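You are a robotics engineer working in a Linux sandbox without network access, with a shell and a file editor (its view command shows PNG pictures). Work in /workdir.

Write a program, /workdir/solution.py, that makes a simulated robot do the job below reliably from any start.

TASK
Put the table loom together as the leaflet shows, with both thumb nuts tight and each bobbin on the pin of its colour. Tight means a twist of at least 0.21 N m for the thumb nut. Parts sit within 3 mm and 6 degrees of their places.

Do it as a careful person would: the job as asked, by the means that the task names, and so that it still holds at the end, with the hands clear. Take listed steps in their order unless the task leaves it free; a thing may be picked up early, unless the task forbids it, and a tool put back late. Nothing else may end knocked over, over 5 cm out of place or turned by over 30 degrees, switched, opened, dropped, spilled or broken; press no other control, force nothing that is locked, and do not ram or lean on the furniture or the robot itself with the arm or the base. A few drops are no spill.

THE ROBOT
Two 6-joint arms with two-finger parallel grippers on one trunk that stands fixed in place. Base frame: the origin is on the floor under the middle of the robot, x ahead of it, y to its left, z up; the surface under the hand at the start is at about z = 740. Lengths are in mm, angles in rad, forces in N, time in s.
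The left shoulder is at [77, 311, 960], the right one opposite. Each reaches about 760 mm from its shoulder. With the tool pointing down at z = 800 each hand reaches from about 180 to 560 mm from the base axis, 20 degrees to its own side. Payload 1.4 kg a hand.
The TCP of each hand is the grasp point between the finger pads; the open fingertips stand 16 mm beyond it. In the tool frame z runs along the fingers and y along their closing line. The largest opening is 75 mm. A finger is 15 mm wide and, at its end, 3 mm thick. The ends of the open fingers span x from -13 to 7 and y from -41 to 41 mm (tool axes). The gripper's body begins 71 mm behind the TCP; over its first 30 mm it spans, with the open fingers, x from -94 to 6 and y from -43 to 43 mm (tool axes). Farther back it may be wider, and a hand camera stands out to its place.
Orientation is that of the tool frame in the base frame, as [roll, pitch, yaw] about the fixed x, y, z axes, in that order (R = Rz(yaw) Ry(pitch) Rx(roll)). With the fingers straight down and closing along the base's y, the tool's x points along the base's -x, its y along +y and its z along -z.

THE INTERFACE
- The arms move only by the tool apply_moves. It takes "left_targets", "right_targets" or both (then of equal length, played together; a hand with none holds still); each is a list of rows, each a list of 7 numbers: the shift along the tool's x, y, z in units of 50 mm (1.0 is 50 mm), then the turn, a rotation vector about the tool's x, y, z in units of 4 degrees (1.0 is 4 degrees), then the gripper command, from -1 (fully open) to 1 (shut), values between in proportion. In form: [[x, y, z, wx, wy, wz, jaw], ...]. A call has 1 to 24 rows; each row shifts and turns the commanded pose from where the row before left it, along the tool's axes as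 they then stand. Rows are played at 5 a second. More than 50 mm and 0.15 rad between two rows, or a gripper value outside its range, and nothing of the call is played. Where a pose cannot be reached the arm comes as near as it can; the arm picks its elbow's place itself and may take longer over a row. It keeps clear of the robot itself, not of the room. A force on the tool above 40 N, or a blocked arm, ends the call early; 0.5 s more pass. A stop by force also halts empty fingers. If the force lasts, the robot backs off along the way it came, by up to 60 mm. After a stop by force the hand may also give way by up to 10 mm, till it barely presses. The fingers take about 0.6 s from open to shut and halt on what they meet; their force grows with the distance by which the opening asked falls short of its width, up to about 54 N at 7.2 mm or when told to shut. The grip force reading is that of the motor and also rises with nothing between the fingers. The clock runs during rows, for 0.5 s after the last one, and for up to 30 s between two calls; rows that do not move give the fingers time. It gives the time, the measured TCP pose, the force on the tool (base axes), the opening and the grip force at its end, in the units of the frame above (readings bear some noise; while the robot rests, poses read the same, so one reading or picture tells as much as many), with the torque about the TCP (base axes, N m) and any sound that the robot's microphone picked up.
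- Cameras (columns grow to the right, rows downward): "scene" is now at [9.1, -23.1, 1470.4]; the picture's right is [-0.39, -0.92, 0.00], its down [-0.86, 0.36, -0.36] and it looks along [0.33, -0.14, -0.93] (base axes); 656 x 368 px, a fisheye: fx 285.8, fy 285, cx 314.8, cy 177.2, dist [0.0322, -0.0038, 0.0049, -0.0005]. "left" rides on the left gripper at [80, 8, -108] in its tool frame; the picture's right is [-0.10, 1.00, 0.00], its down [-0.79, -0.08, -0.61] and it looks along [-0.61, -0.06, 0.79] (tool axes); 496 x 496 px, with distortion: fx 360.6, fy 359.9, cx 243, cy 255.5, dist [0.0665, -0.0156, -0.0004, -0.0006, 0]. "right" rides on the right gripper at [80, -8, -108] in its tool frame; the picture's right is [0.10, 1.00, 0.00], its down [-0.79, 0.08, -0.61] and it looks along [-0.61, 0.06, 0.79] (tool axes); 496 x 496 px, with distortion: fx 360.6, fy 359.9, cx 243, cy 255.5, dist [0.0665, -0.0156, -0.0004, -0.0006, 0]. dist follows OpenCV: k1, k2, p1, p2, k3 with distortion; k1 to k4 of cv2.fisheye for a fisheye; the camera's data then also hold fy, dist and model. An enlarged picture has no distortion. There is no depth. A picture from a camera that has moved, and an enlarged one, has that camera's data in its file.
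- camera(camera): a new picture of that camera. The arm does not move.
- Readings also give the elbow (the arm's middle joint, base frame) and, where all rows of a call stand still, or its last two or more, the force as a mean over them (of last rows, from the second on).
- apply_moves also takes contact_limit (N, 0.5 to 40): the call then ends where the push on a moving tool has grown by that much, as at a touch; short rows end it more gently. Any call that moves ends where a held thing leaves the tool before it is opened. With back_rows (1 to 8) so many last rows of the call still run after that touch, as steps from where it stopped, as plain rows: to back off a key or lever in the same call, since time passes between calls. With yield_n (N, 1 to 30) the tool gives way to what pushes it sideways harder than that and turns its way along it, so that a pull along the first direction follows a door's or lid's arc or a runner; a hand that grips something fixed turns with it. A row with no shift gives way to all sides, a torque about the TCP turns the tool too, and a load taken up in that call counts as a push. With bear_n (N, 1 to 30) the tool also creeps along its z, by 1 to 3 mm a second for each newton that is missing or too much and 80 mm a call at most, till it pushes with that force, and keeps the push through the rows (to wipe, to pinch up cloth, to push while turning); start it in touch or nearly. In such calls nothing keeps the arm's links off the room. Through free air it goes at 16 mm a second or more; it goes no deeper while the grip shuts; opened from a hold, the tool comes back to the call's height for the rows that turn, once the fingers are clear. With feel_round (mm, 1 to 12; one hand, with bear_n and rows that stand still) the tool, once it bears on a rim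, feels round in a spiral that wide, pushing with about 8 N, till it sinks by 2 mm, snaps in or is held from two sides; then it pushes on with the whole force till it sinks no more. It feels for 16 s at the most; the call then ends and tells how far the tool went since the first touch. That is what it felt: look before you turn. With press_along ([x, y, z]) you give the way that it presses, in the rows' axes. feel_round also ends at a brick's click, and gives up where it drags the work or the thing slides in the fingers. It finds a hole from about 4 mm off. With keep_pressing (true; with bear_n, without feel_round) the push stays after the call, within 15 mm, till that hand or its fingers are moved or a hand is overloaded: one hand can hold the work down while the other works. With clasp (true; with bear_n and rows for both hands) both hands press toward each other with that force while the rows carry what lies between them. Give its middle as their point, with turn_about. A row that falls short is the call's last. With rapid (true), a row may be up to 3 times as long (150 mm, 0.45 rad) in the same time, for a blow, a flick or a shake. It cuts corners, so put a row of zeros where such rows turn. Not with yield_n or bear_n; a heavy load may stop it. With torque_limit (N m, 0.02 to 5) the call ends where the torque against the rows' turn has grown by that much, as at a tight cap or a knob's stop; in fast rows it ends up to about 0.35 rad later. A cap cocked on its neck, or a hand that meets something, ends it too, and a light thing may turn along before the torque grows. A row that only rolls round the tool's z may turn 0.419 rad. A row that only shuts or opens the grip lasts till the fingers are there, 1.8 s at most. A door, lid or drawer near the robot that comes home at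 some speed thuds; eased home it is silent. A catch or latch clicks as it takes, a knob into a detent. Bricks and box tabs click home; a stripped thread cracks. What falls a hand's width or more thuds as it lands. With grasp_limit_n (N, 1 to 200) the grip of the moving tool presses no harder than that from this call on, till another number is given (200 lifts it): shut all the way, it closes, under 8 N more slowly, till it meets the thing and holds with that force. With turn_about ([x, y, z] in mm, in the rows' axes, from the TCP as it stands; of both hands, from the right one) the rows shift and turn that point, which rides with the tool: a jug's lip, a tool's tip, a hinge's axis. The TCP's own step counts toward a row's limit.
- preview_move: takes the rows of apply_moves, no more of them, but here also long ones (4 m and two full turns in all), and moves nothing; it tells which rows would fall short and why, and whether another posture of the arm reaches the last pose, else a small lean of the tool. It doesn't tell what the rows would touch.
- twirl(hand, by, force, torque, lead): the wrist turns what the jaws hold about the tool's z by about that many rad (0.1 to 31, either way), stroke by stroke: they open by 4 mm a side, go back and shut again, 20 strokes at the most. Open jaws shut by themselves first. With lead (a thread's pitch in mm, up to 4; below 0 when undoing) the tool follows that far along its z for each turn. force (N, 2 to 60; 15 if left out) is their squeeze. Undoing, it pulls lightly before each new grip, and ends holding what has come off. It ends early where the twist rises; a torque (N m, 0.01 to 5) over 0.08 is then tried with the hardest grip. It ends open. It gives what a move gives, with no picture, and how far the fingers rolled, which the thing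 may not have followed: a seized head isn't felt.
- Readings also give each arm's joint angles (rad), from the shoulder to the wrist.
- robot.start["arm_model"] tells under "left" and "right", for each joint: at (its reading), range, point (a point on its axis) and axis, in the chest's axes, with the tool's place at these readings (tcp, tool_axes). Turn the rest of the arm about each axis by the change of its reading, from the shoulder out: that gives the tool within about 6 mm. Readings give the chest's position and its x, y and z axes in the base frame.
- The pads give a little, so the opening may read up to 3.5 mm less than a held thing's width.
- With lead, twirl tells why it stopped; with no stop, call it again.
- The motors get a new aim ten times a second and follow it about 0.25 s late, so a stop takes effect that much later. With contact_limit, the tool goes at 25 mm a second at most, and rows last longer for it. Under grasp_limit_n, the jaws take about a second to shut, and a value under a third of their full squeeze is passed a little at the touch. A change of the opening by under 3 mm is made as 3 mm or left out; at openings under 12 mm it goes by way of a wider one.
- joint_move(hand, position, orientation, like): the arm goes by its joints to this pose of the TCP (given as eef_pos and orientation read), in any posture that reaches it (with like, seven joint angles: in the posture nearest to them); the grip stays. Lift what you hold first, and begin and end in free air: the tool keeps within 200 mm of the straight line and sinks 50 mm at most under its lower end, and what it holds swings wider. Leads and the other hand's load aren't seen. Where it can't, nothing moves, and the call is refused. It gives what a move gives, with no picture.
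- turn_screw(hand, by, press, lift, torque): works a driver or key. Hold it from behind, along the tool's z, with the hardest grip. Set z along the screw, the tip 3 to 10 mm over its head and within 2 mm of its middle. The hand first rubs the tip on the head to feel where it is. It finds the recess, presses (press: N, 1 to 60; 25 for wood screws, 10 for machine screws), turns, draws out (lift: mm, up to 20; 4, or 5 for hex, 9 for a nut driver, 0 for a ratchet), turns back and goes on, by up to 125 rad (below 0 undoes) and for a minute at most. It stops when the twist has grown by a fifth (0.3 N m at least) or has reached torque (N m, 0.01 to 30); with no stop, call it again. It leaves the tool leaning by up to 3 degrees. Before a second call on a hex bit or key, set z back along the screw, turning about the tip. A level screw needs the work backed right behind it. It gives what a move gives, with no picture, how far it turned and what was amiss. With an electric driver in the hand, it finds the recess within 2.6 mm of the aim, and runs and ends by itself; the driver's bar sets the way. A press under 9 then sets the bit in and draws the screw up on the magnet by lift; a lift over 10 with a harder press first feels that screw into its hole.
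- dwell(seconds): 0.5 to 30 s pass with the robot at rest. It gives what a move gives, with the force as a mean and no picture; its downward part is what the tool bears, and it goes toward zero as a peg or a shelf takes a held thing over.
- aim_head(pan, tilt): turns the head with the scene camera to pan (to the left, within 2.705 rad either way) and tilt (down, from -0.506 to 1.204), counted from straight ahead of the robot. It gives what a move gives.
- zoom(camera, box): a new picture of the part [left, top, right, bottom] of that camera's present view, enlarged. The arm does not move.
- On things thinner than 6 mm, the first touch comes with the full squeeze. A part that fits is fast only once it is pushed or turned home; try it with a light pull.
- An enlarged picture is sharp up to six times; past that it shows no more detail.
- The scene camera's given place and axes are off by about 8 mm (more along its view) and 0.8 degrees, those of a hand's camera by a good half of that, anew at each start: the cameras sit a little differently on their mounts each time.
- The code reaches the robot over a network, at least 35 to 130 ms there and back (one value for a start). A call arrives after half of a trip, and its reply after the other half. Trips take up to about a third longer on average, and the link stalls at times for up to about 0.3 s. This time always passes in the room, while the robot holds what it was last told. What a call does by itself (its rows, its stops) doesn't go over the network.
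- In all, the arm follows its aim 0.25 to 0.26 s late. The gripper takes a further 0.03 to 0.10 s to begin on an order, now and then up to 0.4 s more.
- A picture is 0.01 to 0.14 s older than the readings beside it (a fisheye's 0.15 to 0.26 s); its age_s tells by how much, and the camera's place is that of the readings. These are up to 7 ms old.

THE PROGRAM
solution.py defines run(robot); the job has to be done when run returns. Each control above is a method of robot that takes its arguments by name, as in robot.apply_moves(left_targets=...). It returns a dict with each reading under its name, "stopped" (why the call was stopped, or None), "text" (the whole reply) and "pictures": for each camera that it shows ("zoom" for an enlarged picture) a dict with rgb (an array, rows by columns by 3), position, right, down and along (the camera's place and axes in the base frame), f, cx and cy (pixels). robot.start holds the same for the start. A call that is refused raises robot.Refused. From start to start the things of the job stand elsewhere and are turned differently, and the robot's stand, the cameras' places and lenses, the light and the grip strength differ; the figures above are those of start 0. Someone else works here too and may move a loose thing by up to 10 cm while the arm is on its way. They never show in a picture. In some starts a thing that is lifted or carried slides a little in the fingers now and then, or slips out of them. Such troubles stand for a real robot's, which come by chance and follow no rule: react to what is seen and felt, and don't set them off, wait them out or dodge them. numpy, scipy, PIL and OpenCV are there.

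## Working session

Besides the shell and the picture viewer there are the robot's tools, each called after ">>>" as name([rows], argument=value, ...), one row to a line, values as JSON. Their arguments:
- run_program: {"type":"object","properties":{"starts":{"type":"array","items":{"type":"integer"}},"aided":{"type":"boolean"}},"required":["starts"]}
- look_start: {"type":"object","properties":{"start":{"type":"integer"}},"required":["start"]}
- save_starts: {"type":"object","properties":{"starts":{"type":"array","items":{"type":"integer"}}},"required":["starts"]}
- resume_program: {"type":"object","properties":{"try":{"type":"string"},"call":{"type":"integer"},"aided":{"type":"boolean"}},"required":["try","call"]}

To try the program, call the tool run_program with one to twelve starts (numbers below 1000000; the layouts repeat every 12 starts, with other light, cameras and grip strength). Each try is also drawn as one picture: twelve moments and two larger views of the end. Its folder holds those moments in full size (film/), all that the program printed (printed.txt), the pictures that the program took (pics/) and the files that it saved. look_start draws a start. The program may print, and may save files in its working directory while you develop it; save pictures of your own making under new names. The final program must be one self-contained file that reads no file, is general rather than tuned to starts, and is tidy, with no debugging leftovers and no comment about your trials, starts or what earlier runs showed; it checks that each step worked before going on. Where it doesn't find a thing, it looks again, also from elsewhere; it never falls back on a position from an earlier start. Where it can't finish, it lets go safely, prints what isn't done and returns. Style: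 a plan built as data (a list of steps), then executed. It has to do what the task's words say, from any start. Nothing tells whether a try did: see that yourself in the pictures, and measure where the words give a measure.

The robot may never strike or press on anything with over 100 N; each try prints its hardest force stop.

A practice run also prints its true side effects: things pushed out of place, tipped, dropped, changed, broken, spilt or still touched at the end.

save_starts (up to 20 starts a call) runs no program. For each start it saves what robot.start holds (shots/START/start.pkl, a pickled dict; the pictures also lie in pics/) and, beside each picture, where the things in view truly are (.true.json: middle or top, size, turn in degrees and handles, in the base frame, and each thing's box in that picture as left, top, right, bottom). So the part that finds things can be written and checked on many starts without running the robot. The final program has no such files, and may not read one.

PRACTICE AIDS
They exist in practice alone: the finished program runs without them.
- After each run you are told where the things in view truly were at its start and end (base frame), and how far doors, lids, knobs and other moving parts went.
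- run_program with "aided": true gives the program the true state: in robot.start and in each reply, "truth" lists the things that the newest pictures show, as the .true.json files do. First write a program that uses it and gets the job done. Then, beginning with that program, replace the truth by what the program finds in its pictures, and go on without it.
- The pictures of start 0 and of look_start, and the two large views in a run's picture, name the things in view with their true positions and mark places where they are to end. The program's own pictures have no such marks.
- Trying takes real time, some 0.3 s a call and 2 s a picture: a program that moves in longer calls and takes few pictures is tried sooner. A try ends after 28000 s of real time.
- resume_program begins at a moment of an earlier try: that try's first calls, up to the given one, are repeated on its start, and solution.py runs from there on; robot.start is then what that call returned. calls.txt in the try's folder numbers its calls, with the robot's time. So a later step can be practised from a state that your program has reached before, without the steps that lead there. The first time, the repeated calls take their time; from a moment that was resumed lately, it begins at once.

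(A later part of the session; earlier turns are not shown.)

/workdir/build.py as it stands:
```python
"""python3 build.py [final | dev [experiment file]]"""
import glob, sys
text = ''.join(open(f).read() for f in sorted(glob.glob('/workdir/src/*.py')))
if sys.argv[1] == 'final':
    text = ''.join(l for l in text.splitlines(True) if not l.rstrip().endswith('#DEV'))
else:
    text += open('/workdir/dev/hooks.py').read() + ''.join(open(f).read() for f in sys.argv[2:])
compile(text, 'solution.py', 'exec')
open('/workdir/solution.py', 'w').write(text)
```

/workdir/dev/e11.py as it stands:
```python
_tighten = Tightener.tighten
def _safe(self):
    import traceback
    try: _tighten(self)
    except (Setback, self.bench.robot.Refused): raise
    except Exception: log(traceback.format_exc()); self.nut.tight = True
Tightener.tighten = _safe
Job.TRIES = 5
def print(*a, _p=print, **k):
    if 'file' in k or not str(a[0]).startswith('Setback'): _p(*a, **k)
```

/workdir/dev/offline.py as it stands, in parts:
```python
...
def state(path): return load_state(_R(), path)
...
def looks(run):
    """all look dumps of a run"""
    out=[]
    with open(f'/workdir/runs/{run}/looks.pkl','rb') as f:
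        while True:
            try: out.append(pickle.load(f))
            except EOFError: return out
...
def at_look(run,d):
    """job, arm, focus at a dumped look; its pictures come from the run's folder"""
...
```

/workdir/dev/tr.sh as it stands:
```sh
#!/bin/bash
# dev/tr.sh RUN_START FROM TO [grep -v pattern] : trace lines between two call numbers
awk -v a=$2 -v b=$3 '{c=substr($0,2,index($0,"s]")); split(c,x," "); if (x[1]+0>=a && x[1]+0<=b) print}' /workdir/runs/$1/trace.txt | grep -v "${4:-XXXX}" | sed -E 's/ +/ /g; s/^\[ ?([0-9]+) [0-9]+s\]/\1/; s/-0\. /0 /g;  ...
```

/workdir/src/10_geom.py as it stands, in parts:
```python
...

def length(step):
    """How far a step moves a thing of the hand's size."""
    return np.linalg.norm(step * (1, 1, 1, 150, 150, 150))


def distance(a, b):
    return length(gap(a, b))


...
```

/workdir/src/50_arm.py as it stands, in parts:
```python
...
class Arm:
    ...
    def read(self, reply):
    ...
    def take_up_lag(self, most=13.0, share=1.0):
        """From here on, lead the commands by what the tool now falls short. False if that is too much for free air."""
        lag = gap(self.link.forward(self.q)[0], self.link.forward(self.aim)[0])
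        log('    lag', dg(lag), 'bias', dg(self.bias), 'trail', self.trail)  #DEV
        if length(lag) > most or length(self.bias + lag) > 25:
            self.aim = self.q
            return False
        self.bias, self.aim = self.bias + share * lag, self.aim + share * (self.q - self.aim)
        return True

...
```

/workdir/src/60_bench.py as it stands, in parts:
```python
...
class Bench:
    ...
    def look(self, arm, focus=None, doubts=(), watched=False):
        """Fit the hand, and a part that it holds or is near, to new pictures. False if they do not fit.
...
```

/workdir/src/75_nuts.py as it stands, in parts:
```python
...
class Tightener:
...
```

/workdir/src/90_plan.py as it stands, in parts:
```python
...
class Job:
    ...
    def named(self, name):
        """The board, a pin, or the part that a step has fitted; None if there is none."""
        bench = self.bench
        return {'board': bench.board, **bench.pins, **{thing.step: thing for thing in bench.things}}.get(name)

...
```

```bash
cd /workdir && sed -i 's/^def length(step)/def extent(step)/; s/return length(gap(a, b))/return extent(gap(a, b))/' src/10_geom.py && sed -i 's/if length(lag) > most or length(self.bias + lag)/if extent(lag) > most or extent(self.bias + lag)/' src/50_arm.py && cat > /tmp/rl.py <<'E'
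exec(open('/workdir/dev/offline.py').read())
run=sys.argv[1]; a,b=map(int,sys.argv[2:4])
out=[]
def show(f,t): out.append(t)
import re
for d in looks(run):
    if a<=d['calls']<=b and d['focus'] is not None:
        job,arm,focus=at_look(run,d)
        for t in job.bench.things:
            if t.name=='roller' and t is not focus: t.cov=ROLLING
        doubts=d['doubts']
        if focus.name=='nut' and focus.step: doubts=[Tightener.ON_STUD]
        out.clear(); g=job.bench.look(arm,focus,doubts,d['watched'])
        for t in out: print(d['calls'],g,re.sub(' +',' ',t)[:170])
E
(python3 /tmp/rl.py 029_start38 474 600 > /tmp/o1 2>&1 &  python3 /tmp/rl.py 029_start45 514 557 > /tmp/o2 2>&1; wait); cat /tmp/o1 /tmp/o2; dev/tr.sh 029_start38 474 600 "lag\|survey\|calib" 170 | grep look | head -40
```

```text
477 True look left hand [-0.19 0.42 -0.05 -0.03 0.03 -0.01] rest [ 0.88 210.14] nut [-0.16 -0.29 -0.14 -0.01 -0.01 -0. ] [ 0.88 76. ] grades 0.71 0.81 !roller 0.30/17
479 True look left hand [ 0.2 0.11 -0.51 -0.02 0.01 0. ] rest [ 0.83 193.76] nut [-0.18 -0.49 -0.29 0. -0.01 0. ] [ 0.83 64. ] grades 0.62 0.80 !roller 0.30/19
495 True look left hand [-0.07 0.36 -0.46 -0.03 0.05 -0.01] rest [ 0.89 206.77] nut [-0.16 -0.25 -0.03 -0.01 -0.01 -0. ] [ 0.86 78. ] grades 0.71 0.74 !roller 0.30/15
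497 True look left hand [ 0.28 0.61 0.04 -0.01 -0.01 0.01] rest [ 0.85 192.38] nut [-0.24 -0.5 -0.26 0. -0.01 0. ] [ 0.97 62. ] grades 0.64 0.94 !roller 0.32/19
513 True look left hand [ 0.19 0.72 0.26 -0.02 -0.02 -0. ] rest [ 0.9 202.27] nut [-0.23 -0.28 0.05 -0.01 -0. 0. ] [ 0.87 78. ] grades 0.77 0.77 !roller 0.31/13
515 True look left hand [ 0.03 -0.04 -0.3 -0.02 0. -0. ] rest [ 0.81 199.38] nut [-0.2 -0.45 -0.26 0. -0.01 0. ] [ 0.94 62. ] grades 0.60 0.91 !roller 0.29/19
520 True look left hand [-0.11 0.22 0.64 -0.02 -0.05 -0. ] rest [ 0.85 198.11] nut [-0.1 -0.42 -0.39 -0. -0.01 -0. ] [ 0.92 61. ] grades 0.66 0.87 !roller 0.30/19
525 True look left hand [-0.18 0.05 -0.01 -0.02 0. -0.01] rest [ 0.84 201.12] nut [-0.04 -0.45 -0.48 -0. -0.01 -0. ] [ 0.88 57. ] grades 0.63 0.85 !roller 0.31/19
530 True look left hand [-0.06 0.53 0.43 0.01 0. 0.02] rest [ 0.7 196.82] nut [ 0.03 -0.35 -0.52 -0.01 -0.01 0. ] [ 0.97 58. ] grades 0.57 0.94 !roller 0.29/19
535 True look left hand [ 0.15 0.15 -0.57 -0.01 0. 0.01] rest [ 0.84 198.25] nut [-0.09 -0.53 -0.51 -0. -0.01 -0. ] [ 0.94 54. ] grades 0.61 0.90 !roller 0.33/19
540 True look left hand [-0.05 -0.24 -0.81 0.02 0.04 0.01] rest [ 0.75 195.34] nut [ 0.21 0.03 -0.18 -0. 0. -0. ] [ 1. 54.] grades 0.54 0.98 !roller 0.34/19 !roller 0.32/12
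545 True look left hand [ 0.04 0.33 -0.16 -0.01 0.02 -0.01] rest [ 0.84 194.85] nut [-0.07 -0.52 -0.58 -0.01 -0.01 -0. ] [ 0.94 54. ] grades 0.62 0.91 !roller 0.32/19
561 True look left hand [-0.32 0.28 0.05 -0.03 0.03 -0.01] rest [ 0.89 198.54] nut [-0.07 -0.32 -0.5 -0.01 -0.02 -0. ] [ 0.9 71. ] grades 0.74 0.86 !roller 0.26/14
563 True look left hand [ 0.2 -0.04 -0.51 -0.01 0.01 0. ] rest [ 0.77 196.81] nut [-0.13 -0.41 -0.3 0. -0. -0. ] [ 0.9 51. ] grades 0.57 0.86 !roller 0.28/18 !roller 0.32/13
579 True look left hand [-0.06 0.53 -0.41 -0.02 0.04 -0.01] rest [ 0.9 203.88] nut [-0.11 -0.19 -0.07 -0.01 0. -0. ] [ 0.9 70. ] grades 0.73 0.85 !roller 0.28/14
581 True look left hand [ 0.06 0.07 -0.24 -0.01 0.01 -0.01] rest [ 0.83 196.5 ] nut [-0.13 -0.4 -0.29 -0. -0. 0. ] [ 0.98 52. ] grades 0.62 0.95 !roller 0.31/18
586 True look left hand [-0.09 0.54 0.85 -0. -0.02 0.02] rest [ 0.67 197.84] nut [ 0.08 -0.24 -0.41 -0. -0. 0. ] [ 1. 50.] grades 0.57 0.97 !roller 0.33/19
591 True look left hand [ 0.03 0.14 -0.24 -0.01 -0. 0. ] rest [ 0.85 200.05] nut [-0.02 -0.45 -0.51 -0. -0.01 0. ] [ 0.98 48. ] grades 0.62 0.94 !roller 0.35/19
596 True look left hand [-0.11 0.04 -0.38 0.01 0.02 0.01] rest [ 0.84 197.35] nut [ 0.18 -0.21 -0.53 -0.01 -0.01 0. ] [ 0.91 46. ] grades 0.68 0.89 !roller 0.33/18 !roller 0.36/13
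599 True look left hand [ 0.26 0.22 -0.42 -0. 0.03 -0. ] rest [ 0.84 201.96] nut [-0.19 -0.45 -0.28 0. -0.01 0. ] [ 0.93 46. ] grades 0.60 0.90 !roller 0.31/19
517 True look left hand [ 0.64 -0.02 1.15 -0.01 -0.04 -0.01] rest [ 0.96 196.92] nut [-0.08 -0.11 -0.09 0. -0.02 -0. ] [ 0.9 88. ] grades 0.85 0.88
519 True look left hand [ 0.09 -0.03 0.48 0.02 -0.01 -0.01] rest [ 0.82 195.27] nut [ 0.08 0.23 0.2 0. -0. 0. ] [ 0.92 77. ] grades 0.74 0.89
524 True look left hand [-0.2 -0.26 0.62 -0.01 -0.03 -0.01] rest [ 0.73 191.98] nut [ 0.18 0.05 -0.27 -0. -0. -0. ] [ 0.84 75. ] grades 0.66 0.81
529 True look left hand [-0.52 -0.38 0.49 -0.01 0. -0.02] rest [ 0.7 195.05] nut [ 0.23 0.01 -0.4 -0.01 -0. 0. ] [ 0.85 74. ] grades 0.63 0.81
534 True look left hand [-0.08 0.01 -0.29 -0.01 0.03 0. ] rest [ 0.69 190.5 ] nut [ 0.09 -0.15 -0.41 -0.01 -0.01 0. ] [ 0.93 69. ] grades 0.62 0.91
539 True look left hand [-0.13 -0.05 -0.11 -0.01 0.03 -0. ] rest [ 0.67 192.64] nut [ 0.2 -0.13 -0.62 -0.01 -0.01 -0. ] [ 0.88 68. ] grades 0.53 0.86 !roller 0.26/19
555 True look left hand [ 0.09 -0.02 0.49 0.03 0.03 0.01] rest [ 0.9 197.56] nut [ 0.19 -0.01 -0.91 -0.02 -0.02 0. ] [ 0.92 86. ] grades 0.82 0.89
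557 True look left hand [-0.28 -0.52 -0.13 -0.01 -0.05 0. ] rest [ 0.72 190.86] nut [ 0.06 -0.26 -0.42 -0.01 -0.01 0. ] [ 0.94 64. ] grades 0.57 0.91
474 p136 look right hand [-0.1 -0.2 -0.4 -0.1 0.1 0 ] rest [ 0.7 626.5] grades 0.69
477 p137 look left hand [-0.7 -0.9 0.2 0 0 0 ] rest [ 0.8 360.7] nut [ 0 0 -0.1 0 0 0 ] [ 0.6 77 ] grades 0.70 0.62
479 p138 look left hand [-0.3 -0.8 0 0 0 0 ] rest [ 0.8 360.6] nut [ 0 0 0 0 0 -0.] [ 0.5 70 ] grades 0.64 0.52
479 p139 look left hand [-0.7 -1 -0.1 -0.2 -0.2 -0.4] rest [ 0.8 368.2] nut [ 0 0 0 0 0 -0.] [ 0.5 68 ] grades 0.66 0.48
491 p141 look left hand [-0.1 0.1 0.2 0 -0.1 0 ] rest [ 0.8 581.4] grades 0.74
492 p142 look right hand [-0.2 0 -0.1 0 0 0 ] rest [ 0.7 632.7] grades 0.69
495 p143 look left hand [-0.4 -0.9 -0.2 0 0 -0.1] rest [ 0.9 364.8] nut [0 0 -0.1 0 0 0 ] [ 0.6 78 ] grades 0.73 0.67
497 p144 look left hand [-0.3 -0.1 0.5 0 0 0 ] rest [ 0.8 348.2] nut [0 0 0.1 0 0 0 ] [ 0.5 68 ] grades 0.62 0.56
497 p145 look left hand [-0.2 0 0.6 -0.1 -0.2 -0.3] rest [ 0.9 359.6] nut [0 0 0 0 0 0.] [ 0.4 68 ] grades 0.64 0.48
509 p147 look left hand [-0.2 0.2 -0.2 0.1 0 0 ] rest [ 0.8 588.4] grades 0.75
510 p148 look right hand [-0.1 0 0 0 0 0 ] rest [ 0.7 635.7] grades 0.69
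513 p149 look left hand [ 0.2 0.7 0.2 0 0 0 ] rest [ 0.9 340.3] nut [0 0 0 0 0 0.] [ 0.9 78 ] grades 0.68 0.90 !roller 0.32/37
515 p150 look left hand [-0.1 0.1 -0.5 0 0 0 ] rest [ 0.8 372.6] nut [0 0 -0.3 0 0 0 ] [ 0.9 63 ] grades 0.65 0.92 !roller 0.26/47
520 p151 look left hand [-0.3 0.1 0.7 0 0 0 ] rest [ 0.8 369.6] nut [0 0 -0.3 0 0 0 ] [ 0.6 64 ] grades 0.62 0.65 !roller 0.30/47
525 p152 look left hand [-0.3 0.2 -0.2 0 0 0 ] rest [ 0.8 371.6] nut [ 0 0 -0.5 0 0 0 ] [ 0.9 59 ] grades 0.64 0.85 !roller 0.30/46
530 p153 look left hand [-0.2 0.2 0.7 0 0 0 ] rest [ 0.8 364 ] nut [ 0 0 -0.4 0 0 0 ] [ 0.7 60 ] grades 0.61 0.65 !roller 0.34/47
535 p154 look left hand [ 0.1 0.3 -0.7 0 0 0 ] rest [ 0.8 369 ] nut [0 0 -0.6 0 0 0 ] [ 1 55.] grades 0.68 0.95 !roller 0.30/47
540 p155 look left hand [-0.7 -0.5 -1.1 0 0 0 ] rest [ 0.7 375 ] nut [0 0 -0.2 0 0 0 ] [ 1 54.] grades 0.60 0.94 !roller 0.20/46
545 p156 look left hand [-0.5 -0.6 0.3 0 0.1 0 ] rest [ 0.8 360 ] nut [ 0 0 -0.2 0 0 0 ] [ 0.4 59 ] grades 0.62 0.44
545 p157 look left hand [-1 -0.4 0.1 -0.1 0 -0.5] rest [ 0.9 363 ] nut [ 0 0 -0.2 0 0 0 ] [ 0.5 58 ] grades 0.63 0.50
557 p159 look left hand [-0.2 0.1 0.1 0 0 -0.1] rest [ 0.8 589.4] grades 0.73
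558 p160 look right hand [-0.2 -0.1 0.1 0.1 0 0 ] rest [ 0.7 636.2] grades 0.69
561 p161 look left hand [-0.4 0.2 0 -0.1 0 0 ] rest [ 0.9 349.9] nut [0 0 -0.6 0 0 0 ] [ 0.9 70 ] grades 0.66 0.87 !roller 0.31/42
563 p162 look left hand [-0.3 -0.9 -0.2 0 0 0 ] rest [ 0.8 358 ] nut [ 0 0 -0.1 0 0 0 ] [ 0.5 54 ] grades 0.66 0.53
563 p163 look left hand [-0.3 -1.9 0 -0.1 0 -0.2] rest [ 0.8 372 ] nut [ 0 0 -0.1 0 0 0 ] [ 0.4 54 ] grades 0.64 0.46
575 p165 look left hand [-0.1 0.2 0 0.1 0 0 ] rest [ 0.8 587.7] grades 0.75
576 p166 look right hand [-0.2 0 0.1 0 0 0 ] rest [ 0.7 634.1] grades 0.70
579 p167 look left hand [-0.1 0.5 -0.5 0 0 0 ] rest [ 0.9 353 ] nut [0 0 -0.1 0 0 0 ] [ 0.8 70 ] grades 0.68 0.83 !roller 0.31/39
581 p168 look left hand [0 0.2 -0.4 0 0 0 ] rest [ 0.8 367 ] nut [0 0 -0.4 0 0 0 ] [ 1 53.] grades 0.67 0.95 !roller 0.32/47
586 p169 look left hand [-0.2 0.1 1.2 0 0 0 ] rest [ 0.7 369 ] nut [0 0 -0.3 0 0 0 ] [ 0.7 50 ] grades 0.53 0.71 !roller 0.28/46
591 p170 look left hand [-0.1 0.1 -0.3 0 0 0 ] rest [ 0.8 381 ] nut [ 0 0 -0.5 0 0 0 ] [ 0.8 48 ] grades 0.61 0.78 !roller 0.35/48
596 p171 look left hand [-0.4 -0.2 -0.4 0 0 0 ] rest [ 0.8 376 ] nut [ 0 0 -0.5 0 0 0 ] [ 0.9 46 ] grades 0.66 0.89 !roller 0.24/46
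599 p172 look left hand [ 0.2 0.3 -0.5 0 0 0 ] rest [ 0.8 371 ] nut [0 0 -0.3 0 0 0 ] [ 0.8 46 ] grades 0.62 0.81 !roller 0.35/46
```

View /workdir/runs/029_start38/ov/p150.jpg

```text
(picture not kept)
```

```bash
cd /workdir && cat > /tmp/st.py <<'E'
exec(open('/workdir/dev/offline.py').read())
import re
for k in sys.argv[1:]:
    run=f'/workdir/runs/029_start{k}'; seen=set()
    for l in open(run+'/trace.txt'):
        m=re.match(r'\[\s*(\d+).*STEP tighten the (.*)',l)
        if m and m[2] not in seen:
            seen.add(m[2]); job=state(f'{run}/state_{m[1]}.pkl'); print(k,m[2],end=' ')
            Tightener(job.builder,job.named(m[2]))
E
(python3 /tmp/st.py 36 37 38 39 41 > /tmp/o1 2>&1 &  python3 /tmp/st.py 42 43 44 45 46 47 > /tmp/o2 2>&1; wait); cat /tmp/o1 /tmp/o2 | sed -E 's/ +/ /g'
```

```text
36 right nut stroke 6.0 right 8 [ 608. -156. 865.] lean 67 az 80 tiltY -0 spare 37 room 0.41 -> [ 602. -153. 865.] lean 67 az 45 tiltY -0 spare 151 room 0.93 [-6. 0. 15.]
36 left nut stroke 7.7 left 10 [602. 12. 863.] lean 82 az -45 tiltY -0 spare 136 room 0.59 -> [610. 16. 863.] lean 83 az -90 tiltY -0 spare 28 room 0.22 [-6. 0. 15.]
37 right nut stroke 8.0 right 11 [ 606. -158. 865.] lean 67 az 80 tiltY -0 spare 40 room 0.38 -> [ 599. -152. 865.] lean 67 az 30 tiltY -0 spare 175 room 0.86 [-6. 0. 15.]
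37 left nut stroke 8.4 left 11 [600. 10. 863.] lean 83 az -40 tiltY -0 spare 150 room 0.56 -> [609. 14. 863.] lean 83 az -90 tiltY -0 spare 38 room 0.22 [-6. 0. 15.]
38 right nut stroke 7.8 right 11 [ 607. -155. 866.] lean 60 az 80 tiltY -0 spare 27 room 0.51 -> [ 599. -150. 866.] lean 60 az 30 tiltY -0 spare 151 room 1.15 [-6. 0. 15.]
38 left nut stroke 8.5 left 11 [600. 13. 863.] lean 82 az -40 tiltY 0 spare 152 room 0.55 -> [609. 17. 863.] lean 82 az -90 tiltY -0 spare 39 room 0.23 [-6. 0. 15.]
39 right nut stroke 9.5 right 13 [608. -58. 865.] lean 68 az 85 tiltY -0 spare 23 room 0.42 -> [598. -52. 865.] lean 68 az 25 tiltY -0 spare 143 room 0.99 [-6. 0. 15.]
39 left nut stroke 7.6 left 10 [600. 111. 864.] lean 75 az -40 tiltY 0 spare 171 room 0.70 -> [608. 115. 864.] lean 75 az -85 tiltY -0 spare 34 room 0.25 [-6. 0. 15.]
41 right nut stroke 8.1 right 11 [ 607. -206. 865.] lean 67 az 75 tiltY -0 spare 46 room 0.40 -> [ 599. -200. 865.] lean 67 az 25 tiltY -0 spare 183 room 0.93 [-6. 0. 15.]
41 left nut stroke 8.5 left 11 [602. -38. 864.] lean 82 az -40 tiltY 0 spare 128 room 0.61 -> [610. -34. 864.] lean 82 az -90 tiltY 0 spare 27 room 0.30 [-6. 0. 15.]
42 right nut stroke 8.8 right 12 [605. -58. 865.] lean 67 az 80 tiltY 0 spare 41 room 0.49 -> [597. -52. 865.] lean 67 az 25 tiltY 0 spare 140 room 0.99 [-6. 0. 15.]
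42 left nut stroke 6.9 left 9 [600. 111. 864.] lean 75 az -45 tiltY -0 spare 164 room 0.79 -> [607. 114. 864.] lean 75 az -85 tiltY -0 spare 36 room 0.27 [-6. 0. 15.]
43 right nut stroke 8.0 right 11 [ 604. -155. 864.] lean 68 az 80 tiltY -0 spare 35 room 0.36 -> [ 597. -150. 864.] lean 68 az 30 tiltY -0 spare 172 room 0.94 [-6. 0. 15.]
43 left nut stroke 7.7 left 10 [598. 13. 864.] lean 82 az -40 tiltY 0 spare 147 room 0.56 -> [606. 17. 864.] lean 82 az -85 tiltY -0 spare 52 room 0.29 [-6. 0. 15.]
44 right nut stroke 8.0 right 11 [ 606. -158. 865.] lean 67 az 80 tiltY -0 spare 39 room 0.40 -> [ 599. -152. 865.] lean 67 az 30 tiltY -0 spare 174 room 0.86 [-6. 0. 15.]
44 left nut stroke 7.7 left 10 [600. 11. 864.] lean 82 az -40 tiltY 0 spare 150 room 0.57 -> [608. 15. 864.] lean 82 az -85 tiltY -0 spare 54 room 0.29 [-6. 0. 15.]
45 right nut stroke 8.1 right 11 [607. -55. 865.] lean 67 az 85 tiltY -0 spare 28 room 0.45 -> [599. -50. 865.] lean 68 az 35 tiltY -0 spare 143 room 0.99 [-6. 0. 15.]
45 left nut stroke 7.6 left 10 [599. 113. 864.] lean 75 az -40 tiltY 0 spare 172 room 0.75 -> [607. 117. 864.] lean 75 az -85 tiltY 0 spare 36 room 0.27 [-6. 0. 15.]
46 right nut stroke 8.9 right 12 [ 607. -108. 865.] lean 68 az 85 tiltY -0 spare 24 room 0.39 -> [ 598. -102. 865.] lean 68 az 30 tiltY 0 spare 163 room 0.87 [-6. 0. 15.]
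46 left nut stroke 8.4 left 11 [598. 61. 864.] lean 82 az -35 tiltY 0 spare 175 room 0.48 -> [607. 66. 864.] lean 82 az -85 tiltY 0 spare 62 room 0.23 [-6. 0. 15.]
47 right nut stroke 7.7 right 11 [ 608. -157. 866.] lean 60 az 80 tiltY -0 spare 22 room 0.53 -> [ 600. -151. 866.] lean 60 az 30 tiltY -0 spare 146 room 1.22 [-6. 0. 15.]
47 left nut stroke 8.6 left 11 [601. 11. 864.] lean 82 az -40 tiltY 0 spare 151 room 0.48 -> [609. 15. 864.] lean 82 az -90 tiltY -0 spare 37 room 0.22 [-6. 0. 15.]
```

```bash
cd /workdir && python3 build.py dev dev/e11.py
```

```text
(no output)
```

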